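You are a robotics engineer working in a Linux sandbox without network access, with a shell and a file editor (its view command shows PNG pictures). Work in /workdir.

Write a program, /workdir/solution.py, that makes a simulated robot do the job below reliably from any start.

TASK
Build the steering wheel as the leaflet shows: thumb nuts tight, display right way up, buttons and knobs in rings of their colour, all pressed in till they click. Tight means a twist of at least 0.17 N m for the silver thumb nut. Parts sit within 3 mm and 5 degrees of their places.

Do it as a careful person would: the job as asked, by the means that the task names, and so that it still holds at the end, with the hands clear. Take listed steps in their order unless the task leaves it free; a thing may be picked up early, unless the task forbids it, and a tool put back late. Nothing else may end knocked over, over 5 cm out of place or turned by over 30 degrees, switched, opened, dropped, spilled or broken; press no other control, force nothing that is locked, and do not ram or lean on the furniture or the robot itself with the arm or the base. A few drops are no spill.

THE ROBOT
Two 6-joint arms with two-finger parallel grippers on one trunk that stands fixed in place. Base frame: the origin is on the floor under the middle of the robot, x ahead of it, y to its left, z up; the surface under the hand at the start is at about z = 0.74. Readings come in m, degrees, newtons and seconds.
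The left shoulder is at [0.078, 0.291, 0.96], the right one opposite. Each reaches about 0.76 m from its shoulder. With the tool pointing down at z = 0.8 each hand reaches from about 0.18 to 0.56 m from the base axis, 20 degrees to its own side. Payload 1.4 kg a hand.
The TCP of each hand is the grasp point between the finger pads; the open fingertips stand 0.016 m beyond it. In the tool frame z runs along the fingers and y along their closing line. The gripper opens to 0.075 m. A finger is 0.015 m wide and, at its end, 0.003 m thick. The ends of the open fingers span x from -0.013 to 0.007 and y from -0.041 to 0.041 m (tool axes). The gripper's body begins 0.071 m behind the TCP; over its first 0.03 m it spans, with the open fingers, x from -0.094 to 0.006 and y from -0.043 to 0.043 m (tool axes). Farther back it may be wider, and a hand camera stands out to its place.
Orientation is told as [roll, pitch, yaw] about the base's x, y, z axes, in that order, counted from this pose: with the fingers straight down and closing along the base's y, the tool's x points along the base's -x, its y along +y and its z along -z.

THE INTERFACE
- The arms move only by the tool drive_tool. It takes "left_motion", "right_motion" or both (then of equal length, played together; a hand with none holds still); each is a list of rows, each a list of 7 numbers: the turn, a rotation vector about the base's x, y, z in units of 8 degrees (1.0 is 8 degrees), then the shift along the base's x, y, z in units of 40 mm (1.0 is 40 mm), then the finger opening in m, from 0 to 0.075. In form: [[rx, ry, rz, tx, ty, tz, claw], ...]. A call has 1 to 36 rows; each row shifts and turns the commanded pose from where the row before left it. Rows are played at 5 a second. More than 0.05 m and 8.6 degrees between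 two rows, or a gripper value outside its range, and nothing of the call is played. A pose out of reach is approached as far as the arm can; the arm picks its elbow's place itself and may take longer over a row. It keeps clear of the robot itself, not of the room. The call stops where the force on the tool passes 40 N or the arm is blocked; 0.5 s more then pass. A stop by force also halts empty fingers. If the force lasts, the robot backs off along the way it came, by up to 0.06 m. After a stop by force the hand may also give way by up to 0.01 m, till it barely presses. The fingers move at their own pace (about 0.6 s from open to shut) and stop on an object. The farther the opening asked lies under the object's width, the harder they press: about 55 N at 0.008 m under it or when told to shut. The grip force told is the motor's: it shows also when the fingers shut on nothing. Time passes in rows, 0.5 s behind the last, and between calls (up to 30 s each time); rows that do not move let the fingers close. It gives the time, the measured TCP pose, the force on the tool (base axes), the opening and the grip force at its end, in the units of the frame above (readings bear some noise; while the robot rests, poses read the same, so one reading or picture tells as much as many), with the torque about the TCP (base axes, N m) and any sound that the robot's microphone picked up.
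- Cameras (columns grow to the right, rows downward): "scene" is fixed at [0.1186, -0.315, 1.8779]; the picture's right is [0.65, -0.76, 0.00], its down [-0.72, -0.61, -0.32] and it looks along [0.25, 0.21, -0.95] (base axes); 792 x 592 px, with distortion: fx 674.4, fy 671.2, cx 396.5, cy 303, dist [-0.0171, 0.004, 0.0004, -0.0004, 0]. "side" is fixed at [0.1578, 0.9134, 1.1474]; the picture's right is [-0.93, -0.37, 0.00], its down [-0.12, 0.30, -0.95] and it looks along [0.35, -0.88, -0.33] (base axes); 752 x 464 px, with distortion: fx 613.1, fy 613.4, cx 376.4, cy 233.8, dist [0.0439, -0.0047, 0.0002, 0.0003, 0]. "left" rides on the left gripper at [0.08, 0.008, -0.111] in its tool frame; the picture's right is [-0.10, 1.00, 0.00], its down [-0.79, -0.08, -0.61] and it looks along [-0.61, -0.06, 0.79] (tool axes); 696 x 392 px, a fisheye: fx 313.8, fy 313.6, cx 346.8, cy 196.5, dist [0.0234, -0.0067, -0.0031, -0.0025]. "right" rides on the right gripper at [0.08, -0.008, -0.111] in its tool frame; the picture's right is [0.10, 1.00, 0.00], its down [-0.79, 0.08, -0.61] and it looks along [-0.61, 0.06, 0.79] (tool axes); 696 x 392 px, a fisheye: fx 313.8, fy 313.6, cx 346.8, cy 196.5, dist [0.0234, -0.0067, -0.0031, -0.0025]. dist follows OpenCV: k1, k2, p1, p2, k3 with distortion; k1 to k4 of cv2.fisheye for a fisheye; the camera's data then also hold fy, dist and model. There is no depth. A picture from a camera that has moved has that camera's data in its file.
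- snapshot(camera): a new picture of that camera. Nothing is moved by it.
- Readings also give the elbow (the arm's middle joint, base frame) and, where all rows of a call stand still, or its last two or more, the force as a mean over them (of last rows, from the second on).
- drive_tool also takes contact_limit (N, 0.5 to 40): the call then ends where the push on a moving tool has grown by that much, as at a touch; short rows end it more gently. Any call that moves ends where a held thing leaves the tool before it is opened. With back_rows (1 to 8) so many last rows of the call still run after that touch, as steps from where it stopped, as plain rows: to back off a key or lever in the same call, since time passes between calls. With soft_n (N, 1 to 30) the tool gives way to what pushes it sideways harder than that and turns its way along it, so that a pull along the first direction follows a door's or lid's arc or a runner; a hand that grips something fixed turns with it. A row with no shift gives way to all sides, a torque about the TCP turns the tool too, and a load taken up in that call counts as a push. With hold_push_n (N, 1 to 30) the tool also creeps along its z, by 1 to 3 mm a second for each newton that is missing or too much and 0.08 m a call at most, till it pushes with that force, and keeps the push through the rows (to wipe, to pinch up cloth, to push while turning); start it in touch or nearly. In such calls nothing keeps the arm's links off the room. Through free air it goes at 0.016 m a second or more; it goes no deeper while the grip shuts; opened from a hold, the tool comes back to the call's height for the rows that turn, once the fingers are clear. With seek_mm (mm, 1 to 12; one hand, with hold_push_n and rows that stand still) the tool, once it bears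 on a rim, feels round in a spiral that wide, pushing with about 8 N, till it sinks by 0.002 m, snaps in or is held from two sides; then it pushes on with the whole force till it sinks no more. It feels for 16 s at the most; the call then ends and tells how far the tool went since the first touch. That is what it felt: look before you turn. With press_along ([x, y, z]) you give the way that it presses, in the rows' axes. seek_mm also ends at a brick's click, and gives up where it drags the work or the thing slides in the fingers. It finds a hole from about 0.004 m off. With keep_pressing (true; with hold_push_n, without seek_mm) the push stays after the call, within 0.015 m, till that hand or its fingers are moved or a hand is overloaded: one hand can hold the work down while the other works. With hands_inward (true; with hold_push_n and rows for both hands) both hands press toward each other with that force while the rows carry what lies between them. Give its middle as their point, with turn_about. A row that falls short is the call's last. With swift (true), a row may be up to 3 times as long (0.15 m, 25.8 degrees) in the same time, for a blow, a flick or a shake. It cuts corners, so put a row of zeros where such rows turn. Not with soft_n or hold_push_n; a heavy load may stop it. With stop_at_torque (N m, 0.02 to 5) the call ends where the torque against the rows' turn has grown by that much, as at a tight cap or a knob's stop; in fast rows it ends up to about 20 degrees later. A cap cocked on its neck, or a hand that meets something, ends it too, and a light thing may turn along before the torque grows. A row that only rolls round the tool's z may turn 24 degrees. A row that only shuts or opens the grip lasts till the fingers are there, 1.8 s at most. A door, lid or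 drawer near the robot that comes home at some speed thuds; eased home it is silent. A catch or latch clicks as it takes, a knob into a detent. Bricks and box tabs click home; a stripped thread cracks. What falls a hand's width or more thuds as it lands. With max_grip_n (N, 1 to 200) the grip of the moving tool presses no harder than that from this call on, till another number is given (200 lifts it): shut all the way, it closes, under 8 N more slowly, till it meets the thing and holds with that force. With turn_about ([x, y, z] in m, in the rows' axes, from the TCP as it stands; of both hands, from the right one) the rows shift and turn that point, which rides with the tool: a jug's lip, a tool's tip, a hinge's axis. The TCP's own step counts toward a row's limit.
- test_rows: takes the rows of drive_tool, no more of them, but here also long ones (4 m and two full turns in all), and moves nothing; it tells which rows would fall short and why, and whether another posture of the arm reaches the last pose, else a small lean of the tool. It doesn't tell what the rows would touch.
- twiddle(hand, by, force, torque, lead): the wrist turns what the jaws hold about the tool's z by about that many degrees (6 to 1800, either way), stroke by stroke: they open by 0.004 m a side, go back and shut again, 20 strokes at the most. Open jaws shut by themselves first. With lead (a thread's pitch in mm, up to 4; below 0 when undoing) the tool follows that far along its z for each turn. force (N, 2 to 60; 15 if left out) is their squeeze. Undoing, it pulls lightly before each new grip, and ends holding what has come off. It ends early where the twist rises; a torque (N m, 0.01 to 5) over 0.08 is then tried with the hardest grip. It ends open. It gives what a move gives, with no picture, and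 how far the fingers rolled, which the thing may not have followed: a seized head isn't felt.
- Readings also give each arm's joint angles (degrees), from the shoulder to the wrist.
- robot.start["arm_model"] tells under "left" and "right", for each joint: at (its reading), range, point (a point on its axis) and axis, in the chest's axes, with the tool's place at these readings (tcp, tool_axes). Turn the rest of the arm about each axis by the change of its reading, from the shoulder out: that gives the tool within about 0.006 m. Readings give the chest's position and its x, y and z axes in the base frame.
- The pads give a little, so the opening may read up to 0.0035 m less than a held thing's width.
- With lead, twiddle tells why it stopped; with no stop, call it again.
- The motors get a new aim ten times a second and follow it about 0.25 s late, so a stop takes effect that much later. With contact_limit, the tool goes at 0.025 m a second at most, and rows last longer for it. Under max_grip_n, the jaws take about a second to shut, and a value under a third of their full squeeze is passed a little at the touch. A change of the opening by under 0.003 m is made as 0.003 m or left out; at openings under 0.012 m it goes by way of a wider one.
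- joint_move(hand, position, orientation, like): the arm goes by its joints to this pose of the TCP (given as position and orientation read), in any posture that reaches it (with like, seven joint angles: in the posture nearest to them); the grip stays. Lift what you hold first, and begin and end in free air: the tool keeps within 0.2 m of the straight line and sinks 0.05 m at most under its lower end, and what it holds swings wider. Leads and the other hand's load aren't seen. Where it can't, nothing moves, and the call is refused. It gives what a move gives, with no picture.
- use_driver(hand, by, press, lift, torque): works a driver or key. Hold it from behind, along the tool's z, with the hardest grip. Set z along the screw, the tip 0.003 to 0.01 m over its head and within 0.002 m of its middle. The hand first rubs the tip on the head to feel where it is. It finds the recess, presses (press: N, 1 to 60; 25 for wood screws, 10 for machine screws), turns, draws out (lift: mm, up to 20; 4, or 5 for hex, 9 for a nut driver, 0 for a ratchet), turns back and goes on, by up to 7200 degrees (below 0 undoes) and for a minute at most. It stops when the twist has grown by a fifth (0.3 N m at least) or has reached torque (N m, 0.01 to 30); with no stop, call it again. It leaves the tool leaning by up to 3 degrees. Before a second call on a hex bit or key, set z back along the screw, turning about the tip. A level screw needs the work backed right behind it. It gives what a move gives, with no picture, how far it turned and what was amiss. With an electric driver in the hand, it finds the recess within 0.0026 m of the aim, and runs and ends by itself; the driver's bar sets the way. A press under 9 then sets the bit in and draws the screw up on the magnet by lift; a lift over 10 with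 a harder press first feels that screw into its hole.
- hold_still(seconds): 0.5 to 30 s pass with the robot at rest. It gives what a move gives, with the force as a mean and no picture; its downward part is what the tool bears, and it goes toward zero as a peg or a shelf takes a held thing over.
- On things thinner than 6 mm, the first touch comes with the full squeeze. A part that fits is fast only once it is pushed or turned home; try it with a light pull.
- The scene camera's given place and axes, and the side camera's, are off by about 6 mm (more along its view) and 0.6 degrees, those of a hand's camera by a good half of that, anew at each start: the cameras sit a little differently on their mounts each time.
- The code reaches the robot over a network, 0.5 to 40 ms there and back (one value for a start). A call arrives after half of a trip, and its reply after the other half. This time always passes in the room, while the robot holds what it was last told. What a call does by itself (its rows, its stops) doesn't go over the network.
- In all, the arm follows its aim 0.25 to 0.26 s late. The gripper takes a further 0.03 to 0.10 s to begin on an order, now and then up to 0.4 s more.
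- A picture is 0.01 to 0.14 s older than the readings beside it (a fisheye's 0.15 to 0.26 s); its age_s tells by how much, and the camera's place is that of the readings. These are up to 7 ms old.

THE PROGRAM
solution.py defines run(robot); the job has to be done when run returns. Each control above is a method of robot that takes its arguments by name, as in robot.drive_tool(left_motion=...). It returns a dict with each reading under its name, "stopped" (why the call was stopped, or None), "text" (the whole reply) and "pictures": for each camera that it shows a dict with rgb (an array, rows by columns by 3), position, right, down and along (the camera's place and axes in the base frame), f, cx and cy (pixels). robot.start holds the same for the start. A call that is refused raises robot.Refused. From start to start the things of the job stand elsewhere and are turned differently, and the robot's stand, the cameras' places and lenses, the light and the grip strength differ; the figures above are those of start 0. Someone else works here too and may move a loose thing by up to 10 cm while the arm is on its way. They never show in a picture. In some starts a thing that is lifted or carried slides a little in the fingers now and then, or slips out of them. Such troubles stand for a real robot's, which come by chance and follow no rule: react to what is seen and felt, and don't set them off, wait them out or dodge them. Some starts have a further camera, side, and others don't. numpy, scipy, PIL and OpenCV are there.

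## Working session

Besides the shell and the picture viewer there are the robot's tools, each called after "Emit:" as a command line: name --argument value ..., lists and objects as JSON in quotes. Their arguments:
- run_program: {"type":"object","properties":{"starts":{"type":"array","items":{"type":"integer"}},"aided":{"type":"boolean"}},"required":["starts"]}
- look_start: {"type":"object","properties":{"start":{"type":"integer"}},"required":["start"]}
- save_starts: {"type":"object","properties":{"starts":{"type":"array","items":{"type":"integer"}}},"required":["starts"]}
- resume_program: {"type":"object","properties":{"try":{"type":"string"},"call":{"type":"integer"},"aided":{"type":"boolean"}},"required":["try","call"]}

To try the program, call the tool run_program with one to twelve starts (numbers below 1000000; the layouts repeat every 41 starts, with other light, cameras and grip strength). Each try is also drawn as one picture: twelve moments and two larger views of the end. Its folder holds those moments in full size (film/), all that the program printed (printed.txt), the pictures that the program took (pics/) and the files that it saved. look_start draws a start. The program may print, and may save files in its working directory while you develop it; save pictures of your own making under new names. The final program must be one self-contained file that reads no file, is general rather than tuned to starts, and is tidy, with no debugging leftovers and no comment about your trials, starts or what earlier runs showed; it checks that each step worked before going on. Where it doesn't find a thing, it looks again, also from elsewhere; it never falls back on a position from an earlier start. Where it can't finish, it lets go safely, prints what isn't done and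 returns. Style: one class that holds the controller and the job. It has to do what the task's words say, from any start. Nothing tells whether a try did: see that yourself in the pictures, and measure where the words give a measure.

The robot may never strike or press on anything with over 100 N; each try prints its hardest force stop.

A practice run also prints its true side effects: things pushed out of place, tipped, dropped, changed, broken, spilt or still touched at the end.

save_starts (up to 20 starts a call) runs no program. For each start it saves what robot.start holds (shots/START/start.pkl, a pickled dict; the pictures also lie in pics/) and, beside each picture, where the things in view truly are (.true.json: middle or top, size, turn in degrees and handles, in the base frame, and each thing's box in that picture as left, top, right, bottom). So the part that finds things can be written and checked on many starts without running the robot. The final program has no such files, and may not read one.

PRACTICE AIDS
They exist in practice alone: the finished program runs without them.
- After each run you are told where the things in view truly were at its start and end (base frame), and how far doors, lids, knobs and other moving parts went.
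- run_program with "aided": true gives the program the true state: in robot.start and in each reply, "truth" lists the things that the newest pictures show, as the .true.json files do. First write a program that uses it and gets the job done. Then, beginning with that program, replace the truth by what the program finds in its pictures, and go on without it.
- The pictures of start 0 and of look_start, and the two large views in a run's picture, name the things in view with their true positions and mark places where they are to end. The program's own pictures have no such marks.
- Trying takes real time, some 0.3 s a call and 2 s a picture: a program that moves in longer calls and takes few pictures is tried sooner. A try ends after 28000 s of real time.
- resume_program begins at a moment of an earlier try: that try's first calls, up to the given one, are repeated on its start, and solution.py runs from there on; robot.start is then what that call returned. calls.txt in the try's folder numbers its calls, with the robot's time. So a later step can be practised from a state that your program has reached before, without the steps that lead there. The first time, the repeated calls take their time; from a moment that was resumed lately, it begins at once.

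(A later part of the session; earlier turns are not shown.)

```bash
cd /workdir; cat src/p6_find.py
```

```text
# ---------------------------------------------------------------- finding things by their colours
# A tint is the logarithm of brightness, of red over green and of green over blue, less those of the bench.

TINT_AXES = np.array([[1 / 3, 1, 0], [1 / 3, -1, 1], [1 / 3, 0, -1]], np.float32)
TINTS = {"bench": ((-0.1, 0, 0), (0.35, 0.04, 0.06)), "wood": ((-0.2, 0.17, 0.22), (0.3, 0.07, 0.1)),
         "white": ((0.12, -0.075, -0.17), (0.3, 0.05, 0.07)), "grey": ((-0.6, -0.14, -0.28), (0.3, 0.08, 0.12)),
         "black": ((-1.1, -0.07, -0.19), (0.3, 0.08, 0.12)), "screen": ((0, -0.2, -0.06), (0.35, 0.06, 0.09)),
         "red": ((-0.75, 0.95, -0.08), (0.35, 0.25, 0.15)), "yellow": ((-0.5, 0.14, 0.88), (0.35, 0.1, 0.25)),
         "green": ((-0.68, -0.69, 0.33), (0.35, 0.25, 0.2)),
         "orange": ((-0.53, 0.51, 0.44), (0.35, 0.14, 0.18)), "blue": ((-0.57, -0.45, -0.73), (0.35, 0.16, 0.2)),
         "purple": ((-0.59, 0.38, -0.95), (0.35, 0.18, 0.28))}
IN_SOCKET, SOCKET_ODDS = -1, 1.25
GRID_STEP = 3 * MM
GRID = np.stack(np.meshgrid(np.arange(-0.05, 0.95, GRID_STEP), np.arange(-0.9, 0.7, GRID_STEP), [TABLE]), -1)[:, :, 0]


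def seen_at(view, image, points):
    """What an image of the view holds at these points of the room."""
    return sample(image, to_pixels(view["picture"], carry(inverse(view["camera"]), points)))


def tints_of(view):
    tints = np.log(view["image"] + 0.03) @ TINT_AXES
    points = GRID[40:-60:4, 70:-60:4]
    samples = seen_at(view, tints, points).reshape(-1, 3)
    areas = seen_at(view, view["open"], points).ravel() / np.linalg.norm(points.reshape(-1, 3) - view["camera"][:3, 3], axis=1) ** 3
    bench = np.array([-0.55, 0.13, 0.3])
    for width in (2.0, 1.5, 1.0, 0.7, 0.5, 0.5):
        weights = areas * np.exp(-0.5 * (((samples - bench) / (width * np.array([0.3, 0.04, 0.06]))) ** 2).sum(1)) + 1e-30
        bench = weights @ samples / weights.sum()
    return tints - bench.astype(np.float32)


def colours_of(view):
    """For each colour, an image of how surely each pixel shows it."""
    if "colours" not in view:
        tints = tints_of(view)
        likeness = {name: np.exp(-0.5 * (((tints - mean) / width) ** 2).sum(2)) for name, (mean, width) in TINTS.items()}
        total = sum(likeness.values()) + 0.01
        maps = {name: (view["open"] * image / total).astype(np.float32) for name, image in likeness.items()}
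        maps["dark"] = np.clip(-2.5 * tints[..., 0] - 0.6, 0, 1) * (maps["grey"] + maps["black"] + maps["bench"] + maps["white"])
        maps["paper"] = maps["white"] + maps["grey"] / 2
        maps["rubber"] = maps["grey"] + maps["black"]
        golden = np.clip((cv2.GaussianBlur(tints[..., 1], (0, 0), 1.0) - 0.09) / 0.06, 0, 1) / 2
        maps["gold"], maps["yellow"] = maps["yellow"] * (0.5 + golden), maps["yellow"] * (1 - golden)
        view["colours"] = maps
    return view["colours"]


def paint_score(view, item, poses, floors, grounds):
    """How well a view shows a thing's colours at these poses, on floors of these heights and colours."""
    def project(points, frames=poses):
        points = carry(frames, points)
        return to_pixels(view["picture"], carry(inverse(view["camera"]), points)), points[..., 2] > floors[:, None]

    colours, matching, seen, whole = colours_of(view), 0.0, 1e-6, 1e-6
    for points, colour, weight in item["paint"]:
        pixels, showing = project(points)
        weights = showing * weight / len(points)
        matching += (sample(colours[colour], pixels) * weights).sum(1)
        seen, whole = seen + (sample(view["open"], pixels) * weights).sum(1), whole + weights.sum(1)
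    pixels, _ = project(item["halo"], facing(item, poses, view["camera"][:3, 3]))
    around, ground = sample(view["open"], pixels).sum(1) + 1e-6, sample(colours["bench"], pixels).sum(1)
    for colour in set(grounds) - {"bench"}:
        ground += sample(colours[colour], pixels).sum(1) * (grounds == colour)
    spill = sample(colours[item["paint"][0][1]], pixels).sum(1) / around
    in_sight = np.minimum(np.minimum(seen / whole, around / pixels.shape[1]) / 0.55, 1.0)
    return (matching / seen - spill) * np.minimum(0.5 + ground / around, 1.0) * in_sight ** 0.7


def pins_shown(view, item, T):
    """How plainly a long part's dark pins show where they would at this pose, from 0 to 1."""
    points = np.array([(side * item["pins"], 0, z) for side in (1, -1) for z in (-1.5, -3.5, -5.5, -7.5)]) * MM
    pin, *beside = np.log(seen_at(view, view["image"], carry(T @ shift(np.array([0, -8, 8]) * MM), points)).mean(-1) + 0.03)
    shows = ~hidden(carry(inverse(T), view["camera"][:3, 3]), points, item["shape"][0]["planes"], 0.0)
    return np.clip(((np.minimum(*beside) - pin) * shows).reshape(2, -1).max(1).min() / 0.25, 0, 1)


def bench_top(view):
    """The cells of the grid that lie well within the bench's outline in a view of all of it."""
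    bench = cv2.morphologyEx((seen_at(view, colours_of(view)["bench"], GRID) > 0.5).astype(np.uint8), cv2.MORPH_OPEN, np.ones((5, 5)))
    top = cv2.fillConvexPoly(np.zeros_like(bench), cv2.convexHull(np.argwhere(bench)[:, ::-1].astype(np.int32)), 1) if bench.any() else bench
    return cv2.erode(top, np.ones((9, 9)))


def blobs(view, item, size, near, screens):
    """The places a little over the bench behind which a patch of the thing's colour and size shows."""
    points, cells = GRID + 0.012 * UP, size / GRID_STEP
    flat = seen_at(view, colours_of(view)[item["paint"][0][1]], points)
    flat = cv2.morphologyEx(flat, cv2.MORPH_TOPHAT, np.ones((int(1.8 * cells) | 1,) * 2))
    strength = cv2.GaussianBlur(flat, (0, 0), 0.35 * cells) - cv2.GaussianBlur(flat, (0, 0), 0.9 * cells)
    peaks = (strength >= cv2.dilate(strength, np.ones((int(cells) | 1,) * 2))) & (strength > 0.04)
    if near is not None:
        peaks &= np.linalg.norm(points[..., :2] - near[0][:2], axis=2) < near[1] + size
    if view["name"] == "scene":
        strength *= np.maximum(bench_top(view), 0.0 if "seat" in item else 0.4)
    places = points[peaks & (strength > 0)][np.argsort(-strength[peaks & (strength > 0)])]
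    for planes in screens:
        places = places[~hidden(view["camera"][:3, 3], places, planes, 0.0)]
    return places[:12]


def top_under(point, tops):
    """The height and the colour of what lies under a point."""
    found = [(T[2, 3] + height * MM, colour) for T, (outline, height, colour) in tops
             if cv2.pointPolygonTest(outline.astype(np.float32), tuple(carry(inverse(T), point)[:2] / MM), False) >= 0]
    return max(found, default=(TABLE, "bench"))


def centre_of(sighting):
    return carry(sighting["pose"], middle_of(sighting["item"]))


def is_hidden(sighting, screens):
    """Whether what was sighted would be behind one of these solids, or stand in one."""
    eye, centre = sighting["view"]["camera"][:3, 3], centre_of(sighting)
    points = np.array([np.r_[centre, 1], np.r_[centre[:2], sighting["floor"] + 4 * MM, 1]])
    return any(hidden(eye, centre[None], planes, 0.0)[0] or (planes @ points.T).max(0).min() < 1.5 * MM for planes in screens)


def first_guesses(view, item, places, tops):
    """A thing in all its rests and turns on the lines of sight to these places: pose, floor, its colour, and rest."""
    eye, guesses = view["camera"][:3, 3], []
    for place, (rest, resting) in itertools.product(places, enumerate(item["rests"])):
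        centre = carry(resting, middle_of(item))
        yaws = (0,) if is_round(item) and abs(resting[2, 2]) > 0.99 else ANY_TURN
        for floor in {TABLE, *(T[2, 3] + top[1] * MM for T, top in tops)}:
            point = eye + (place - eye) * (floor + centre[2] - eye[2]) / (place[2] - eye[2])
            height, ground = top_under(point, tops)
            if height == floor and ground not in item.get("unseen_on", ()):
                guesses += [(shift(*point[:2], floor) @ spin("z", yaw) @ shift(*-centre[:2]) @ resting,
                             floor, item.get("ground", ground), rest) for yaw in yaws]
    return guesses


def sightings(view, item, tops=(), sockets=(), near=None, screens=()):
    """The likeliest poses of a thing in a view, best first: it rests on the bench or on a top, or stands in a socket."""
    middle, size = middle_of(item), np.linalg.norm(item["halo"] - item["halo"].mean(0), axis=1).mean()
    guesses = first_guesses(view, item, blobs(view, item, size, near, screens), tops)
    guesses += [(T, T[2, 3], top_under(T[:3, 3], tops)[1], IN_SOCKET) for T in sockets]
    if not guesses:
        return []
    poses, floors, grounds, rests = (np.array(column) for column in zip(*guesses))
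    axes = np.concatenate([np.zeros((1, 3)), np.eye(3), -np.eye(3)])
    rounds = [(np.array(list(itertools.product(np.linspace(-0.7, 0.7, 5 if size > 0.06 else 0), np.linspace(-0.7, 0.7, 5), [0]))
                        + [(0, 0, 0)]), 0.1)]
    rounds += [(axes * stride, min(0.04 / stride, 0.7)) for stride in np.geomspace(0.25, 0.02, 16)]
    for (moves, alike), keep in zip(rounds, np.geomspace(240, 30, len(rounds)).astype(int)):
        tried = np.repeat(poses[:, None], len(moves), axis=1)
        pivots, free = poses[:, :3, :3] @ middle, (rests != IN_SOCKET) | (moves.max() < 0.06)
        across = unit((poses[:, :3, 1] - poses[:, :3, 2] / 100) * (1, 1, 0))
        for index, (x, y, yaw) in enumerate(moves):
            twist = turn(UP * yaw)
            tried[free, index, :3, :3] = twist @ poses[free, :3, :3]
            tried[free, index, :3, 3] += (pivots - pivots @ twist.T + size * (x * np.cross(across, UP) + y * across))[free]
        scores = paint_score(view, item, tried.reshape(-1, 4, 4), floors.repeat(len(moves)), grounds.repeat(len(moves)))
        scores = scores.reshape(len(poses), -1) * np.array(item["odds"] + [SOCKET_ODDS])[rests, None]
        order = np.argsort(-scores.max(1))[:2 * keep]
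        poses, scores = tried[order, scores.argmax(1)[order]], scores.max(1)[order]
        floors, grounds, rests = floors[order], grounds[order], rests[order]
        centres = poses[:, :3, :3] @ middle + poses[:, :3, 3]
        same = (np.linalg.norm(centres[:, None] - centres, axis=2) < size / 3) & (rests[:, None] == rests)
        same &= np.einsum("aij,bij->ab", poses[:, :3, :3], poses[:, :3, :3]) > 1 + 2 * math.cos(alike)
        order = np.flatnonzero(~np.tril(same, -1).any(1))[:keep]
        poses, scores, floors, grounds, rests = poses[order], scores[order], floors[order], grounds[order], rests[order]
    return [{"item": item, "view": view, "pose": T, "paint": score, "rest": rest, "floor": floor}
            for T, score, rest, floor in zip(poses, scores, rests, floors) if score > 0.25]
```

```bash
cd /workdir; cat src/p8_job.py
```

```text
    # ------------------------------------------------------------ moving

    def angles_for(self, hand, T):
        """The joint readings for a true pose; rather than stretch the elbow straight, the tool leans a little."""
        outward = spin("z", heading(T[:3, 3] - shoulder_of(hand)))
        leans = pose(carry(T, PAD)) @ outward @ spin("y", -np.arange(0, 12, 0.2)) @ outward.T @ pose(-carry(T, PAD))
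        angles = self.read_angles(hand, leans @ T)
        return angles[np.argmax(np.minimum(angles[:, 2], LOWEST_ANGLES[2] + 0.02))]

    def told_for(self, hand, T):
        return arm_pose(hand, self.angles_for(hand, T))[0]

    def drive(self, hand, path, trust=0.0, **options):
        """Plays a row for each of these read poses. Trust says how far the reading at the end tells where the arm rests."""
        steps = np.array([step_between(A, B) for A, B in zip([self.aim[hand], *path], path)])
        rows = np.column_stack([np.degrees(steps[:, 3:]) / 8, steps[:, :3] / 0.04, np.full(len(path), self.opening[hand])])
        self.parked.discard(hand)
        for first in range(0, len(rows), 36):
            self.take_reading(self.robot.drive_tool(**{hand + "_motion": rows[first:first + 36].tolist()}, **options))
            if self.reading["stopped"] or any("out of reach" in key for key in self.reading):
                trust = 1.0
                break
        self.aim[hand] = nudge(path[-1], trust * step_between(path[-1], told_tool(self.reading, hand)))
        if self.held and self.held["hand"] == hand and self.reading[hand + "_grip_width"] < 0.55 * self.held["width"]:
            name = self.held["part"]["name"]
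            self.let_go(self.where(name))
            self.known.discard(name)
            raise Trouble(f"the {name} slipped out of the fingers")
        return self.reading

    def glide(self, hand, T, pace=0.12, trust=0.7, **options):
        """Goes straight to a true pose; pace is the share of a full row that each row may take."""
        step = step_between(self.aim[hand], self.told_for(hand, T))
        path = [nudge(self.aim[hand], share * step) for share in eased(row_length(step) / pace)]
        return self.drive(hand, path + path[-1:], trust, **options)

    def sink(self, hand, T, pace=0.12):
        """Glides down to a true pose, but no farther than to a firm touch."""
        return self.glide(hand, T, pace, contact_limit=15)

    def obstacles(self, but=()):
        boxes = list(self.blocks)
        for name in sorted(self.known - set(but)):
            if self.carrier[name] is None:
                boxes += boxes_of(self.things[name]["shape"], self.where(name))
        return boxes

    def spikes(self):
        return carry(self.where("jig"), self.things["jig"]["spikes"]) if "jig" in self.known else np.zeros((1, 3))

    def gap_to_robot(self, hand, poses, points):
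        """How far these points on the tool stay off the robot, truly and as its readings have it."""
        told = arm_pose(hand, self.read_angles(hand, poses))[0]
        return np.minimum(clearance(poses, points, ROBOT_BOXES, 0.03), clearance(told, points, ROBOT_BOXES, 0.03))

    def travel(self, hand, T):
        """Goes to a true pose by way of the joints, rising and swinging out as far as it takes to clear everything."""
        points = np.concatenate(gripper_points(self.opening[hand]))
        if self.held and self.held["hand"] == hand:
            part = self.held["part"]
            points = np.concatenate([points, carry(self.value[part["name"]], corners_of(part["shape"])[::3])])
        boxes, ends = self.obstacles(), np.array([self.tool(hand), T])
        best, floor = None, ends[:, 2, 3].min()
        for height, bulge in itertools.product(np.arange(floor, max(floor + 0.01, 1.02), 0.02), (0.0, 0.06)):
            raised = [self.angles_for(hand, lifted(end, height)) for end in ends]
            halfway = self.true_arm(hand, np.mean(raised, 0))[0]
            halfway[:2, 3] += bulge * unit(halfway[:3, 3] - shoulder_of(hand))[:2]
            corners = np.array([self.angles[hand], raised[0], self.read_angles(hand, halfway), raised[1], self.angles_for(hand, T)])
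            corners[1:] = np.clip(corners[1:], LOWEST_ANGLES + 0.02, HIGHEST_ANGLES - 0.02)
            legs = [np.linspace(a, b, int(np.degrees(abs(b - a)).max() / 3) + 2)[1:] for a, b in zip(corners, corners[1:])]
            crossing = self.true_arm(hand, np.concatenate([corners[1:2], *legs[1:3]]))[0]
            gap = min(clearance(crossing, points, boxes).min(), lowest(crossing, points).min() - TABLE,
                      gap_to_spikes(crossing, self.opening[hand], self.spikes()).min(),
                      self.gap_to_robot(hand, crossing, points).min() * 3)
            if best is None or gap > best[0] + 1 * MM:
                best = gap, legs
            if gap > 0.025:
                break
        way = [self.aim[hand], *arm_pose(hand, np.concatenate(best[1]))[0]]
        steps = [step_between(A, B) for A, B in zip(way, way[1:])]
        ends = np.cumsum([row_length(step) for step in steps])
        places = np.interp(eased(ends[-1] / 0.9) * ends[-1], np.r_[0, ends], np.arange(len(way)))
        path = [nudge(way[index], (place - index) * steps[index])
                for place, index in zip(places, np.minimum(places.astype(int), len(steps) - 1))]
        if self.drive(hand, path + path[-1:], 0.4)["stopped"]:
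            raise Trouble("the arm was stopped on its way")

    def grasp(self, hand, opening):
        self.opening[hand] = min(opening, WIDE_OPEN)
        return self.drive(hand, [self.aim[hand]])[hand + "_grip_width"]

    def park(self, hand):
        if hand not in self.parked:
            self.travel(hand, tool_pose((0.17, 0.56 * side_of(hand), 0.97), 70 * side_of(hand), 8))
            self.parked.add(hand)

    def rise(self, hand, height, pace=0.4):
        self.glide(hand, shift(z=height) @ self.tool(hand), pace)

    def withdraw(self, hand):
        """Draws the fingers clear of what they were at; beside the robot's shelf they go on to above it."""
        self.glide(hand, pose(0.04 * way_out(self.tool(hand))) @ self.tool(hand), 0.4)
        x, _, z = self.tool(hand)[:3, 3]
        if x < SHELF_FRONT + 0.08 and z < SHELF_TOP:
            self.glide(hand, lifted(self.tool(hand), SHELF_TOP + 0.02), 0.4)

    def push(self, hand, force, rows=6, **options):
        """Presses straight down with this force."""
        return self.drive(hand, [self.aim[hand]] * rows, 1.0, hold_push_n=force, press_along=[0, 0, -1], **options)

    def touch_down(self, hand, distance):
        """Comes to rest gently on what lies about this far below."""
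        floor, rows = self.tool(hand)[2, 3] - distance - 0.012, int(distance / 0.003) + 4
        for _ in range(10):
            height = self.tool(hand)[2, 3]
            self.push(hand, 3, rows)
            rows = 6
            if not floor < self.tool(hand)[2, 3] < height - 1.5 * MM:
                return

    def press(self, hand, name, most):
        """Presses straight down on a part from a touch, ever harder until it clicks or up to this force, and eases off.
        The wrist is soft, so each joint is aimed beyond its place by as much as it gives under that force."""
        angles = arm_angles(hand, self.aim[hand])
        give = -GIVE * joint_effects(arm_pose(hand, angles)[1], carry(self.aim[hand], PAD))[2]
        for force in range(6, most + 1, 6):
            self.drive(hand, arm_pose(hand, angles + np.outer((force - 3, force, force), give))[0])
            if name in self.clicked or self.reading["stopped"]:
                break
        step = step_between(self.aim[hand], arm_pose(hand, angles + min(force, 7) * give)[0])
        self.drive(hand, [nudge(self.aim[hand], share * step) for share in eased(row_length(step) / 0.3)], 1.0)

    # ------------------------------------------------------------ planning

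    def ease(self, hand, poses, openings, boxes, rise=0.035):
        """How easily the hand takes each of these poses and rises from it: 1 with room to spare, below 0 not at all."""
        room = np.minimum(*(joint_room(self.read_angles(hand, shift(z=z) @ poses)) for z in (0.0, rise)))
        result = np.minimum(room / 16, 1.0)
        sizes = np.round(np.broadcast_to(openings, len(poses)) / 0.003)
        for size in np.unique(sizes[result > 0]):
            chosen = (result > 0) & (sizes == size)
            tools, (tips, shanks, body) = poses[chosen], gripper_points(size * 0.003)
            finger_gap = np.minimum.reduce([clearance(shift(z=3 * MM) @ tools, tips, boxes, 0.005), lowest(tools, tips) - TABLE + 3 * MM,
                                            clearance(tools, shanks, boxes, 0.005), lowest(tools, shanks) - TABLE + 1 * MM])
            body_gap = np.minimum.reduce([clearance(tools, body, boxes, 0.016), lowest(tools, body) - TABLE,
                                          gap_to_spikes(tools, size * 0.003, self.spikes()) - 3 * MM,
                                          self.gap_to_robot(hand, tools, np.concatenate([tips, shanks, body])) - 4 * MM])
            result[chosen] = np.minimum.reduce([result[chosen], finger_gap / 0.004, body_gap / 0.015])
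        return result

    def is_blind(self, hand, poses):
        """Whether the hand's camera does not see these poses of the tool from a little over them."""
        return is_behind_shelf((poses @ self.value[hand + " camera"])[..., :3, 3] + 0.022 * UP, poses[..., :3, 3])

    def costs(self, hand, places, ways, boxes, spare=SPARE, least=0.1, rise=0.035):
        """What it costs to hold a part at each place in each of these ways, with the fingers open by spare more."""
        poses = (places[:, None] @ ways["poses"]).reshape(-1, 4, 4)
        ease = self.ease(hand, poses, opening_for(poses, np.tile(ways["widths"], len(places)), spare), boxes, rise)
        cost = 1.5 * (1 - ease) ** 2 + 0.06 * abs(arm_angles(hand, poses)[:, 5]) + np.where(ease > least, 0.0, np.inf)
        cost += 0.5 * self.is_blind(hand, poses)
        return cost.reshape(len(places), len(ways["poses"]))

    def taking_costs(self, hand, part, places, ways, boxes):
        """The same for a part's own holds, which are made for a part that stands level or for a round one that lies."""
        suits = np.where(ways["lying"], lies(part, places)[:, None], places[:, 2:3, 2] > 0.97)
        return np.where(suits, self.costs(hand, places, ways, boxes) + ways["fault"], np.inf)

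    def seats(self, part):
        return self.seat_of(part) @ spin("z", part["turns"])

    def seating_costs(self, hand, part, ways, boxes):
        """What it costs to seat a part in each of its turns and each of these ways."""
        raised = {**ways, "poses": shift(z=overhang(ways)) @ ways["poses"]}
        engages = (ways["poses"][:, 2, 2] < -0.22) & (overhang(ways) < part["depth"] - 1.5 * MM)
        return np.where(engages, self.costs(hand, self.seats(part), raised, boxes, 0.008, 0.22, min(part["depth"] + 0.007, 0.035)), np.inf)

    def assembly(self, part):
        """Boxes around all that is built before a part's turn."""
        earlier = self.parts[:[item["name"] for item in self.parts].index(part["name"])]
        return [box for item in earlier if item["kind"] != part["kind"] or item["kind"] == "plate"
                for box in boxes_of(item["shape"], self.seat_of(item))]

    def free_places(self, part):
        """Poses on bare bench, among the other things and in reach, in which a part may be laid down.
        One that is too far over to be stood up is tipped so far that it falls the right way."""
        points, corners = GRID[::6, ::6].reshape(-1, 3), corners_of(part["shape"])
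        size = np.linalg.norm(corners[:, :2], axis=1).max()
        boxes = self.obstacles([part["name"]]) + self.assembly(self.parts[-1]) + ROBOT_BOXES
        room = cv2.distanceTransform(self.bare.astype(np.uint8), cv2.DIST_L2, 5)[::6, ::6].ravel() * GRID_STEP
        room = np.minimum(room, clearance(pose(points), np.zeros((1, 3)), boxes, 0.2))
        reach = np.min([abs(np.linalg.norm((points - shoulder_of(hand))[:, :2], axis=1) - 0.33) for hand in HANDS], axis=0)
        merit = np.where((room > 0.022 + 0.3 * size) & (reach < 0.25), np.minimum(room - size, 0.045) - reach / 10, -np.inf)
        rests = [part["rests"][index] for index in part["lay"]]
        uprightness = self.resting(part)[2, 2]
        if is_round(part) and uprightness < -0.5:
            rests.append(shift(z=2 * MM) @ rests[-1] @ spin("y", 13))
        elif is_long(part) and uprightness < 0.6:
            tipped = spin("x", np.array([52, -52, 90, -90])) if uprightness > -0.5 else spin("y", np.array([62, -62, 73, -73, 180]))
            rests += list(shift(z=6 * MM - lowest(tipped, corners)) @ tipped)
        rests = [spin("z", yaw) @ rest for rest in rests for yaw in ((0,) if is_round(part) and not lies(part, rest) else range(0, 360, 20))]
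        places = []
        while len(places) < 24 * len(rests) and merit.max() > -np.inf:
            point = points[merit.argmax()]
            places += [pose(point) @ rest for rest in rests]
            merit[np.linalg.norm(points - point, axis=1) < 0.055] = -np.inf
        places = np.array(places).reshape(-1, 4, 4)
        falls = is_long(part) * (places[:, 2, 2] < 0.9)
        return places[clearance(places, np.concatenate([corners, corners / 2]), boxes) > 0.014 + 0.03 * falls]

    def stopovers(self, part, boxes):
        """Free places for a part, and what it costs to bring it from each to its seat, with one more stop at most."""
        places, ways, tables = self.free_places(part), part["holds"], []
        for hand in HANDS:
            seating, useful = self.seating_costs(hand, part, ways, boxes).min(0), ways["lying"].copy()
            for cost in (seating + ways["fault"], ways["fault"] + 0.3 * self.random.random(len(seating))):
                useful[np.argsort(cost)[:40]] = True
            tables.append((self.taking_costs(hand, part, places, some(ways, useful), boxes), seating[useful]))
        taking, seating = (np.concatenate(column, -1) for column in zip(*tables))
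        onward = (taking + (taking + seating).min(1, keepdims=True)).min(0, initial=np.inf) + DETOUR
        return places, (taking + np.minimum(seating, onward)).min(1) + DETOUR

    def plan(self, part, aside, favourite=None):
        """The hand and the hold to take a part with, for its seat or for a place from which it is easier to; None if there is none."""
        T, now = self.resting(part), self.obstacles([part["name"]])
        later, options = now + self.assembly(part) * aside, []

        def offer(hand, ways, costs, straight):
            costs = costs + 0.3 * (favourite == other(hand))
            for failed_hand, failed in self.failed_holds[part["name"]]:
                costs += 0.8 * (failed_hand == hand) * (np.linalg.norm((T @ ways["poses"] - failed) * (1, 1, 1, 30), axis=(1, 2)) < 0.7)
            if len(costs):
                options.append({**some(ways, costs.argmin()), "hand": hand, "cost": costs.min(), "straight": straight})

        def cheapest():
            return min(options, key=lambda option: option["cost"], default={"cost": np.inf})

        taking = {hand: self.taking_costs(hand, part, T[None], part["holds"], now)[0] for hand in HANDS}
        for hand in HANDS * (not aside):
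            offer(hand, part["holds"], taking[hand] + self.seating_costs(hand, part, part["holds"], now).min(0), True)
        if cheapest()["cost"] > DETOUR + 0.4 and min(costs.min() for costs in taking.values()) < np.inf:
            places, remaining = self.stopovers(part, later)
            for hand in HANDS:
                best = np.argsort(taking[hand])[:min(60, np.isfinite(taking[hand]).sum())]
                laying = self.costs(hand, places, some(part["holds"], best), later) + remaining[:, None]
                offer(hand, some(part["holds"], best), taking[hand][best] + laying.min(0, initial=np.inf), False)
        if cheapest()["cost"] > 2.2 and "core" in part:
            ways = rough_holds(part, T, top_under(T[:3, 3], self.tops())[0])
            for hand in HANDS:
                offer(hand, ways, self.costs(hand, T[None], ways, now)[0] + ways["fault"] + 2.0, False)
        return cheapest() if cheapest()["cost"] < np.inf else None

    def plan_load(self, aside):
        """Where to take the held part: a free place, or None for its seat."""
        hand, part = self.held["hand"], self.held["part"]
        way, boxes = self.load_way(), self.obstacles() + self.assembly(part) * aside
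        straight = self.seating_costs(hand, part, way, boxes).min() if self.held["square"] and not aside else np.inf
        if straight < 1.0:
            return None
        places, remaining = self.stopovers(part, boxes)
        laying = self.costs(hand, places, way, boxes)[:, 0] + np.minimum(remaining, 9.0 - 4 * places[:, 2, 2])
        for tried in self.tried_places[part["name"]]:
            laying += 0.5 * (np.linalg.norm((places - tried) * (1, 1, 1, 10), axis=(1, 2)) < 0.7)
        if min(straight, laying.min(initial=np.inf)) == np.inf:
            raise Trouble(f"the {part['name']} is held askew")
        return None if straight < laying.min(initial=np.inf) else places[laying.argmin()]

    def plan_drag(self, part):
        """The hand, its first pose and its way for dragging a part, and where that part will end as it trails behind.
        The taller the part, the nearer its middle the fingers must bear, or it tips."""
        T, boxes, corners = self.resting(part), self.obstacles([part["name"]]), corners_of(part["shape"])
        top, long = np.r_[self.centre(part)[:2], carry(T, corners)[:, 2].max()], is_long(part)
        rim, drags, options = np.zeros((1, 3)), [], []
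        if "top" in part and T[2, 2] > 0.9:
            outline, height, _ = part["top"]
            rim = (carry(T, halo(outline, height, -8)) - top) * (1, 1, 0)
            rim *= (30 - height) * MM / max(abs(rim).max(), 0.03)
        for angle, length, share in itertools.product(range(0, 360, 15), (0.03, 0.05, 0.07), (1, -1 if long else 0.4)):
            move = carry(spin("z", angle), (length, 0, 0))
            lead = share * (unit(T[:3, 0] * (1, 1, 0)) * 0.028 if long else rim[np.argmax(rim @ move)])
            tail, path = top - lead, []
            for spot in np.linspace(top + lead, top + lead + move, 8):
                tail = spot - unit(spot - tail) * 2 * np.linalg.norm(lead)
                path.append(pose(spot) @ spin("z", long * (heading(spot - tail) - heading(lead))) @ pose(-top - lead) @ T)
            gaps = clearance(np.array(path), corners, boxes, 0.004)
            if gaps.min() >= gaps[0] and unit(lead) @ unit(move) > -0.4:
                for hand in HANDS:
                    out = (path[-1][:3, 3] - shoulder_of(hand)) * (1, 1, 0)
                    effort = abs(np.linalg.norm(out) - 0.35) + 0.07 * long * abs(unit(out) @ path[-1][:3, 1])
                    drags.append((effort + 0.01 * self.random.random(), hand, top + lead, move, path[-1]))
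        leans = touching(tool_pose((0, 0, 0), *combinations(range(0, 360, 15), range(-20, 51, 10), range(-70, 71, 10))))
        for effort, hand, spot, move, end in sorted(drags, key=lambda drag: drag[0])[:24]:
            costs = self.costs(hand, pose(np.linspace(spot, spot + move, 3)), {"poses": leans, "widths": np.zeros(len(leans))}, boxes, 0.0)
            costs = costs.max(0) + leans[:, 2, 2]
            options.append((costs.min() + 30 * effort, hand, pose(spot) @ leans[costs.argmin()], move, end))
        best = min(options, key=lambda option: option[0], default=[np.inf])
        if best[0] == np.inf:
            raise Trouble(f"no hand reaches the {part['name']}")
        return best[1:]

    def load_way(self):
        return one_way(inverse(self.value[self.held["part"]["name"]]), self.held["width"])

    def is_hemmed_in(self, part):
        """Whether what is built before a part's turn would cover it or make it hard to take."""
        gone = [item["name"] for item in self.parts if item["kind"] != part["kind"] or item["kind"] == "plate"] + [part["name"]]
        now, built, T = self.obstacles(gone), self.assembly(part), self.resting(part)
        rough = rough_holds(part, T, top_under(T[:3, 3], self.tops())[0]) if "core" in part else some(part["holds"], [])

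        def easiest(boxes):
            return min(np.r_[self.taking_costs(hand, part, T[None], part["holds"], boxes)[0],
                             self.costs(hand, T[None], rough, boxes)[0] + rough["fault"] + DETOUR].min() for hand in HANDS)

        return clearance(T[None], corners_of(part["shape"]), built)[0] < 0.002 or easiest(now + built) >= max(easiest(now) + 0.3, 1.0)
```

```bash
cd /workdir; cat src/p9_steps.py
```

```text
    # ------------------------------------------------------------ taking and laying down

    def locate(self, part, aside):
        """Looks closely at a part with the hand that is to take it, and gives the plan for that."""
        if part["name"] not in self.known:
            self.search([part])
        if part["name"] not in self.known:
            raise Trouble(f"the {part['name']} is nowhere to be seen")
        way, looked = self.plan(part, aside), []
        hand = way["hand"] if way else min(HANDS, key=lambda hand: np.linalg.norm(self.centre(part) - shoulder_of(hand)))
        while hand not in looked:
            looked.append(hand)
            self.take_turn(hand)
            self.inspect(hand, part)
            way = self.plan(part, aside, hand)
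            hand = way["hand"] if way else hand
        self.take_turn(hand)
        return way

    def approach(self, hand, name, hold, opening):
        """Brings the tool to just over a pose on a thing, looking at that thing on the way down."""
        def above(height):
            T = self.resting(self.things[name]) @ hold
            return pose(height * way_out(T)) @ T

        self.grasp(hand, opening)
        self.travel(hand, above(0.045))
        for height in (0.022, 0.011):
            if not self.see(hand, name) and not self.is_blind(hand, above(0.0)):
                raise Trouble(f"the {name} does not show under the fingers")
            self.sink(hand, above(height), 0.15)
        return above

    def hover(self, hand, T, point):
        """Creeps up to a true pose until this point on the tool is over its place, and gives the step that is left there."""
        for _ in range(4):
            self.sink(hand, T, 0.05)
            miss = step_between(self.tool(hand) @ pose(point), T @ pose(point))
            if np.linalg.norm(miss[:2]) < 1 * MM:
                break
        return miss

    def draw_out(self, hand, part):
        """Moves a part that has just been taken out from under the work or the robot's shelf."""
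        T = self.where(part["name"])
        higher = [name for name in self.seated if self.where(name)[2, 3] > T[2, 3] + 5 * MM]
        boxes = self.obstacles(self.known - set(higher))[len(self.blocks):] + ROBOT_BOXES
        angles, lengths = combinations(range(0, 360, 30), np.arange(0, 0.06, 0.005))
        moves = pose(spin("z", angles)[:, :3, 0] * lengths[:, None])
        gaps = clearance(moves @ T, corners_of(part["shape"]), boxes, 0.012)
        best = np.argmax(gaps - lengths / 10)
        if lengths[best] > 0:
            self.rise(hand, 0.009, 0.2)
            self.glide(hand, moves[best] @ self.tool(hand), 0.2)

    def pick(self, part, way):
        """Takes a part in the planned way, lifts it and sees how it sits in the fingers."""
        name, hand, hold = part["name"], way["hand"], self.resting(part) @ way["poses"]
        opening = float(opening_for(hold, way["widths"]))
        self.failed_holds[name].append((hand, hold))
        above = self.approach(hand, name, way["poses"], opening)
        self.sink(hand, above(0.0))
        if self.tool(hand)[2, 3] > above(0.007)[2, 3]:
            raise Trouble(f"the fingers met something beside the {name}")
        source, width = self.resting(part), self.grasp(hand, 0.0)
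        in_hand = inverse(self.tool(hand)) @ source
        least = 2 * part["core"][2] if is_long(part) else part["holds"]["widths"].min()
        if not 0.8 * least - 1 * MM < width < 1.1 * way["widths"] + 3 * MM:
            self.grasp(hand, opening)
            if width < 3 * MM:
                self.false_places.append(self.centre(part))
            raise Trouble(f"the fingers did not shut on the {name}")
        self.believe(name, in_hand, spread_of(1.5, 1.5, 1.5, 2, 3, 2), hand)
        self.overturned.discard(name)
        self.misfits.discard(name)
        self.held = {"hand": hand, "part": part, "width": width, "source": source, "taken at": self.tool(hand), "square": False}
        if source[2, 3] > TABLE + 0.018 and "blocks" in part:
            self.blocks.append(box_around(carry(source, at_height(part["blocks"], 0) * MM), heading(source[:3, 0])))
        self.draw_out(hand, part)
        self.rise(hand, 0.035, 0.3)
        self.held["width"] = self.reading[hand + "_grip_width"]
        view, square = self.snap(hand), squared(part, in_hand, self.held["width"])
        if square is not None:
            to_beat = -1.0 if alike(part, in_hand, square) else self.measure(view, name)["merit"] - 0.1
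            self.believe(name, square, spread_of(1.5, 1.0, 1.5, 1.5, 3, 1.5), hand)
            self.held["square"] = self.measure(view, name)["merit"] > to_beat
        if not self.held["square"]:
            self.believe(name, in_hand, spread_of(1.5, 1.5, 1.5, 3, 3, 3), hand)
        self.observe(view, name, SLIDE if self.held["square"] else spread_of(3, 3, 3, 12, 12, 12))
        self.failed_holds[name].pop()
        self.clicked.discard(name)

    def drag(self, part):
        """Draws a part that no hand can take into easier reach, with the shut fingers on its top."""
        name, T = part["name"], self.resting(part)
        hand, start, move, end = self.plan_drag(part)
        self.take_turn(hand)
        above = self.approach(hand, name, inverse(T) @ start, 0.0)
        self.hover(hand, shift(z=5 * MM) @ above(0.0), PAD)
        self.touch_down(hand, 0.005)
        self.glide(hand, pose(1.15 * move) @ self.tool(hand), 0.1, 1.0, hold_push_n=5, press_along=[0, 0, -1])
        self.withdraw(hand)
        self.believe(name, end, spread_of(20, 20, 3, 5, 5, 20))

    def load_at(self, T, height=0.0):
        """The tool's pose that puts the held part this high over the pose T."""
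        return shift(z=height) @ T @ inverse(self.value[self.held["part"]["name"]])

    def let_go(self, T):
        """The held part is at T from now on."""
        self.believe(self.held["part"]["name"], T, spread_of(3, 3, 3, 3, 3, 5), anchor=self.held["hand"] + " fingers")
        self.held = None

    def release(self, T):
        hand, width = self.held["hand"], self.held["width"]
        self.let_go(T)
        self.grasp(hand, width + 0.011)
        self.withdraw(hand)

    def lay_down(self, place):
        """Sets the held part down at this pose, by feel."""
        hand, name = self.held["hand"], self.held["part"]["name"]
        self.tried_places[name].append(place)
        self.travel(hand, self.load_at(place, 0.03))
        self.observe(self.snap(hand), name, SLIDE)
        self.sink(hand, self.load_at(place, 0.012))
        self.touch_down(hand, 0.012)
        if self.where(name)[2, 3] > place[2, 3] + 0.01:
            self.blocks.append(box_around(carry(place, corners_of(self.things[name]["shape"]))))
            raise Trouble(f"something is in the way under the {name}")
        self.release(place)

    # ------------------------------------------------------------ seating

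    def see_base(self, view):
        return self.observe(view, self.base(), spread_of(0.6, 0.6, 0.3, 0.2, 0.2, 0.5))

    def look_at_work(self, hand):
        """Measures the held part and the work in one view, and tells whether the work showed."""
        view, name = self.snap(hand), self.held["part"]["name"]
        self.loosen(name, spread_of(0.2, 0.1, 0.2, 0.2, 0.4, 0.2))
        self.observe(view, name, SLIDE)
        return self.see_base(view)

    def height_over_seat(self):
        """How high the held part is over its seat, as read and as seen; the arm may be bent by a load, so nothing is learnt."""
        hand, part = self.held["hand"], self.held["part"]
        value, spread = dict(self.value), self.spread.copy()
        read = step_between(self.seat_of(part), self.where(part["name"]))
        self.loosen(hand + " play", np.eye(6) * PLAY ** 2)
        self.look_at_work(hand)
        seen = step_between(self.seat_of(part), self.where(part["name"]))
        self.value, self.spread = value, spread
        return (read[2] + seen[2]) / 2 if np.linalg.norm(seen[:2]) < 8 * MM else np.inf

    def insert(self):
        """Brings the held part over its seat and lets it find its way in."""
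        hand, part = self.held["hand"], self.held["part"]
        name, depth, plate = part["name"], part["depth"], part["kind"] == "plate"
        proud = 0.0 if plate else max(part["proud"], overhang(self.load_way())[0])
        twist = spin("z", part["turns"][self.seating_costs(hand, part, self.load_way(), self.obstacles()).argmin()])

        def above(height):
            """A leaning tool slides forward when it touches, so it aims a little short."""
            T = self.load_at(self.seat_of(part) @ twist, depth + height)
            return shift(*-4 * MM * T[:2, 2] * np.linalg.norm(T[:2, 2])) @ T

        def is_in(share):
            return name in self.clicked or self.height_over_seat() < proud + share * (depth - proud)

        top = max(0.04, self.seat_of(part)[2, 3] + 0.085 - (above(0.0) @ self.value[hand + " camera"])[2, 3])
        self.travel(hand, above(top))
        self.brought.add(name)
        for width in (5, 7, 9, 9):
            seen = self.look_at_work(hand)
            for height in (top / 2, 0.009):
                self.sink(hand, above(height), 0.15)
                seen |= self.look_at_work(hand)
            if not seen:
                self.distrust(hand)
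                raise Trouble(f"the seat of the {name} does not show")
            aside = shift(*self.random.normal(0, 1.3 * MM, 2) * (plate and width > 5))
            miss = self.hover(hand, aside @ above(0.004), self.value[name][:3, 3])
            if np.linalg.norm(miss[:2]) < 4 * MM and np.linalg.norm(miss[3:]) < math.radians(9):
                self.touch_down(hand, depth - proud + 0.004)
                if is_in(0.35):
                    return
                self.push(hand, 8, 2, seek_mm=width)
                if is_in(0.4 if plate else 0.55):
                    return
                self.push(hand, 2)
            self.rise(hand, max(above(0.7 * top)[2, 3] - self.tool(hand)[2, 3], 0.005), 0.15)
        raise Trouble(f"the {name} does not go in")

    def seat(self):
        """Seats the held part, tries to press it home at once, and lets it go."""
        hand, part = self.held["hand"], self.held["part"]
        self.insert()
        if part["kind"] in CLICKING and part["name"] not in self.clicked:
            self.press(hand, part["name"], 30)
        self.push(hand, 2)
        self.release(self.where(part["name"]))
        return hand

    def seen_at_seat(self, hand, part):
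        """How far a part is seen from its seat, in the room's axes; None where it does not show there."""
        view = self.snap(hand)
        self.see_base(view)
        view["camera"], seat = self.where(hand + " camera"), self.seat_of(part)
        screens, doubt = self.screens(view, part["name"]), spread_of(0.6, 0.6, 4, 1.5, 1.5, 1)
        fits = [fit_shape(view, part["shape"], seat, doubt, screens, 6, shift(z=z) @ seat) for z in np.arange(0, 0.013, 0.003)]
        fits = [fit for fit in fits if fit["share"] > part["shows"] and fit["count"] > 15 and fit["pose"][2, 3] > seat[2, 3] - 4.5 * MM]
        return step_between(seat, max(fits, key=lambda fit: fit["share"])["pose"]) if fits else None

    def confirm(self, hand, part):
        """Counts a part as seated if it is seen down at its seat, from where the hand is or from elsewhere; gives its height there."""
        name = part["name"]
        self.seated.pop(name, None)
        self.known.add(name)
        self.believe(name, self.seat_of(part), spread_of(0.5, 0.5, 0.3, 0.15, 0.15, 1), anchor=self.base())
        for yaw in (None, 50, -50):
            if yaw is not None:
                self.look_at(hand, self.seat_of(part)[:3, 3], yaw, 20, 0.17 + np.linalg.norm(corners_of(part["shape"]), axis=1).max())
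            off = self.seen_at_seat(hand, part)
            if off is not None and off[2] < part["proud"] + 3 * MM:
                self.seated[name] = off[2]
                return off[2]
        raise Trouble(f"the {name} does not sit at its seat")

    def reject(self, part):
        """A part sits wrongly at its seat, and has to come off again."""
        del self.seated[part["name"]]
        self.misfits.add(part["name"])

    def press_home(self, part):
        """Presses on a seated part with the shut fingers until it clicks, and gives the hand that did.
        Leaning fingers slide forward as they press, so they begin short of its middle."""
        _, half_width, height = corners_of(part["shape"]).max(0)
        point = self.seat_of(part)[:3, 3] + height * UP
        leans = touching(tool_pose((0, 0, 0), *combinations(ANY_TURN, range(-12, 51, 6))))
        ahead = leans[:, :3, 2] * (1, 1, 0)
        leans = pose(-0.9 * half_width * ahead * np.linalg.norm(ahead, axis=1, keepdims=True)) @ leans
        way = {"poses": leans, "widths": np.zeros(len(leans))}
        costs = {hand: self.costs(hand, pose([point + 4 * MM * UP]), way, self.obstacles(), 0.0)[0] + 3 * leans[:, 2, 2]
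                 + 0.2 * (hand in self.parked) for hand in HANDS}
        hand = min(HANDS, key=lambda hand: costs[hand].min())
        if costs[hand].min() == np.inf:
            raise Trouble(f"no hand can press the {part['name']}")
        on_base = inverse(self.where(self.base())) @ pose(point) @ leans[costs[hand].argmin()]
        self.take_turn(hand)
        self.approach(hand, self.base(), on_base, 0.0)
        self.touch_down(hand, 0.011)
        if part["name"] not in self.clicked:
            self.press(hand, part["name"], 54)
        self.rise(hand, 0.045)
        return hand

    # ------------------------------------------------------------ tightening

    def plan_strokes(self, part):
        """The hand, its hold on a nut that is on its stud, and the yaw about which it can turn that nut and by how much."""
        boxes, options = self.obstacles([part["name"]]), []
        for hand, hold in itertools.product(HANDS, holds([((0, 0), 0, 22, 0)], [5.5], range(2, 57, 4))["poses"]):
            place = pose(self.seat_of(part)[:3, 3])
            yaws = heading(place[:3, 3] - shoulder_of(hand)) + np.arange(-115, 116, 5)
            free = self.ease(hand, place @ spin("z", yaws) @ hold, 0.036, boxes) > 0.4
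            for good, run in itertools.groupby(zip(yaws, free), lambda pair: pair[1]):
                span = [yaw for yaw, _ in run]
                merit = min(span[-1] - span[0], 180) + 200 * -hold[2, 2] - 30 * (hand in self.parked)
                if good and span[-1] - span[0] >= 20:
                    options.append((merit, hand, hold, np.mean(span), min(span[-1] - span[0], 180) / 2))
        if not options:
            raise Trouble(f"no hand can turn the {part['name']}")
        return max(options, key=lambda option: option[0])[1:]

    def tighten(self, part):
        """Runs a nut down stroke by stroke, and tightens it until it holds well over the twist that is asked."""
        name, to_go = part["name"], self.seated[part["name"]] / MM * 360
        if to_go < 2 * 360 and name not in self.efforts:
            self.reject(part)
            self.overturned.add(name)
            raise Trouble(f"the {name} went on upside down")
        hand, hold, middle, most = self.plan_strokes(part)
        rate = 14 * min(1.0, 0.1 / (0.06 + 0.22 * np.linalg.norm(hold[:2, 2])))
        squeeze, yaw, turned, tight = 0.018, middle, 0.0, False

        def at(angle):
            return pose(self.seat_of(part)[:3, 3]) @ spin("z", angle) @ hold

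        def swing(start, end, opening, wait, pace=rate, trust=0.0, **options):
            """Turns the hand about the nut; open fingers go a little higher, clear of the clamp plate."""
            self.opening[hand] = opening
            shares = np.r_[np.zeros(wait), eased(abs(end - start) / pace), [1.0, 1.0] * (trust > 0)]
            lifts = np.where(np.arange(len(shares)) < len(shares) - 2, 4 * MM * (trust > 0), 0.0)
            path = [self.told_for(hand, shift(z=lift) @ at(start + share * (end - start))) for share, lift in zip(shares, lifts)]
            self.drive(hand, path, trust, swift=True, **options)
            return (start + end) / 2 + wrap(heading(self.tool(hand)[:3, 1]) - heading(at((start + end) / 2)[:3, 1]))

        def twists(opening, enough=np.inf):
            """The greatest twist at the wrist after any of some short steps."""
            steps, found = middle + np.linspace(1, -1, 5) * min(20, most), []
            swing(yaw, steps[0], 0.036, 2, trust=0.4)
            for start, end in zip(steps, steps[1:]):
                reached = swing(start, end, opening, 3 * (not found), 5)
                found.append(self.reading[hand + "_torque"][2])
                if found[-1] > enough or (enough < np.inf and not holds_the_nut()):
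                    break
            return reached, max(found)

        def holds_the_nut():
            return self.reading[hand + "_grip_width"] > 0.0193 and self.reading[hand + "_gripper_force"] > 5

        self.take_turn(hand)
        self.approach(hand, self.base(), inverse(self.where(self.base())) @ at(yaw), 0.036)
        self.sink(hand, at(yaw))
        yaw, idle = twists(0.036)
        near_end = name in self.efforts
        self.efforts.append(name)
        while turned < to_go + 4.5 * 360:
            if near_end:
                yaw, twist = twists(squeeze - 3.5 * MM, idle + 0.3)
                tight = twist > idle + 0.3 and holds_the_nut()
                if tight or not holds_the_nut():
                    break
            half = most if turned > 80 else min(most, 25)
            swing(yaw, middle + half, 0.036, 2, trust=0.4)
            yaw = swing(middle + half, middle - half, squeeze, 2, stop_at_torque=0.24)
            turned += max(middle + half - yaw, 20)
            if self.reading[hand + "_grip_width"] < squeeze + 0.5 * MM and not holds_the_nut():
                break
            squeeze += np.clip((self.reading[hand + "_gripper_force"] - 24) * 0.07 * MM, -0.5 * MM, 0.5 * MM)
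            near_end = self.reading["stopped"] or self.reading[hand + "_torque"][2] > idle + 0.2 or turned > min(to_go, 6.3 * 360)
        self.grasp(hand, 0.036)
        self.rise(hand, 0.04)
        if self.confirm(hand, part) > 3 * MM or not tight:
            raise Trouble(f"the {name} is not tight")

    # ------------------------------------------------------------ the job

    def recover(self):
        """Gets the hands clear, and lays down what they hold: at a free place, or else where it was taken."""
        for hand in HANDS:
            if hand not in self.parked:
                self.withdraw(hand)
        if self.held:
            try:
                place = self.plan_load(True)
            except Trouble:
                place = self.held["source"]
                if self.costs(self.held["hand"], place[None], self.load_way(), [], 0.0, -0.3).min() == np.inf:
                    place = self.held["taken at"] @ self.value[self.held["part"]["name"]]
            self.lay_down(place)

    def set_down(self):
        """Sets the held part down on whatever is under it."""
        for _ in range(2):
            self.touch_down(self.held["hand"], 0.08)
        self.release(self.where(self.held["part"]["name"]))

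    def attempt(self, action, *arguments):
        """Tells whether an action went without trouble."""
        try:
            action(*arguments)
        except (Trouble, self.robot.Refused) as trouble:
            print(f"Trouble: {trouble}.")
            return False
        return True

    def advance(self, part, aside):
        """Moves a part on by one step: within reach, to a better place, or to its seat and fast."""
        name = part["name"]
        if name not in self.seated:
            aside = aside or name in self.misfits
            way = self.locate(part, aside)
            if np.linalg.norm(self.where(name)[:3, 3] - self.seat_of(part)[:3, 3]) < part["proud"] + 3 * MM and not aside:
                hand = min(HANDS, key=lambda hand: hand in self.parked)
            elif way is None:
                return self.drag(part)
            else:
                self.pick(part, way)
                place = self.plan_load(aside)
                if place is not None:
                    return self.lay_down(place)
                hand = self.seat()
            self.confirm(hand, part)
        if part["kind"] == "nut":
            self.tighten(part)
        elif part["kind"] in CLICKING and name not in self.clicked:
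            self.confirm(self.press_home(part), part)
            self.efforts.append(name)
            if name not in self.clicked:
                if self.efforts.count(name) % 3 == 0:
                    self.reject(part)
                raise Trouble(f"the {name} did not click")
        self.done.append(name)

    def work_on(self, part, aside=False):
        """Advances a part and tells whether that went well; if not, gets ready for another try."""
        went_well = self.attempt(self.advance, part, aside)
        if not went_well and not any(self.attempt(self.recover) for _ in range(3)) and self.held:
            self.set_down()
        return went_well

    def survey(self):
        self.search(self.fixtures + self.parts)
        if "jig" not in self.known:
            raise Trouble("the jig is nowhere to be seen")
        corners = np.concatenate([carry(self.where(name), corners_of(self.things[name]["shape"])) for name in self.known])
        among = np.zeros(self.bare.shape, np.uint8)
        cv2.fillConvexPoly(among, cv2.convexHull(((corners - GRID[0, 0])[:, :2] / GRID_STEP).astype(np.int32)), 1)
        self.bare &= among > 0

    def fit(self, parts):
        """Fits the parts of one step, in any order; one that gives trouble waits for the others."""
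        waiting = [(part, 18) for part in parts if part["name"] not in self.done]
        while waiting:
            part, patience = waiting.pop(0)
            went_well = self.work_on(part)
            if part["name"] not in self.done and patience > 0:
                waiting.insert(0 if went_well else len(waiting), (part, patience - (1 if went_well else 2)))
            elif part["name"] not in self.done and part["kind"] == "plate":
                raise Trouble(f"the {part['name']} could not be fitted")

    def check_over(self):
        """Looks at the pressed parts once more; one that has come loose or is not at its seat is not done."""
        for part in self.parts:
            if part["kind"] in CLICKING and part["name"] in self.done:
                hand = min(HANDS, key=lambda hand: hand in self.parked)
                if not (part["name"] in self.clicked and self.attempt(self.confirm, hand, part)):
                    self.done.remove(part["name"])

    def build(self):
        self.survey()
        for part in self.parts:
            for _ in range(4):
                if part["name"] not in self.known or "blocks" in part or not self.is_hemmed_in(part):
                    break
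                self.work_on(part, aside=True)
        for _, step in itertools.groupby(self.parts, lambda part: part["name"] if part["kind"] == "plate" else part["kind"]):
            self.fit(step)
        self.check_over()
        self.fit(self.parts)

    def run(self):
        self.attempt(self.build)
        if self.held:
            self.attempt(self.set_down)
        for hand in HANDS:
            if not self.attempt(self.park, hand):
                self.attempt(self.rise, hand, 0.1)
        missing = [part["name"] for part in self.parts if part["name"] not in self.done]
        print("Not done: " + ", ".join(missing) + "." if missing else "The steering wheel is built.")


def run(robot):
    WheelBuilder(robot).run()
```

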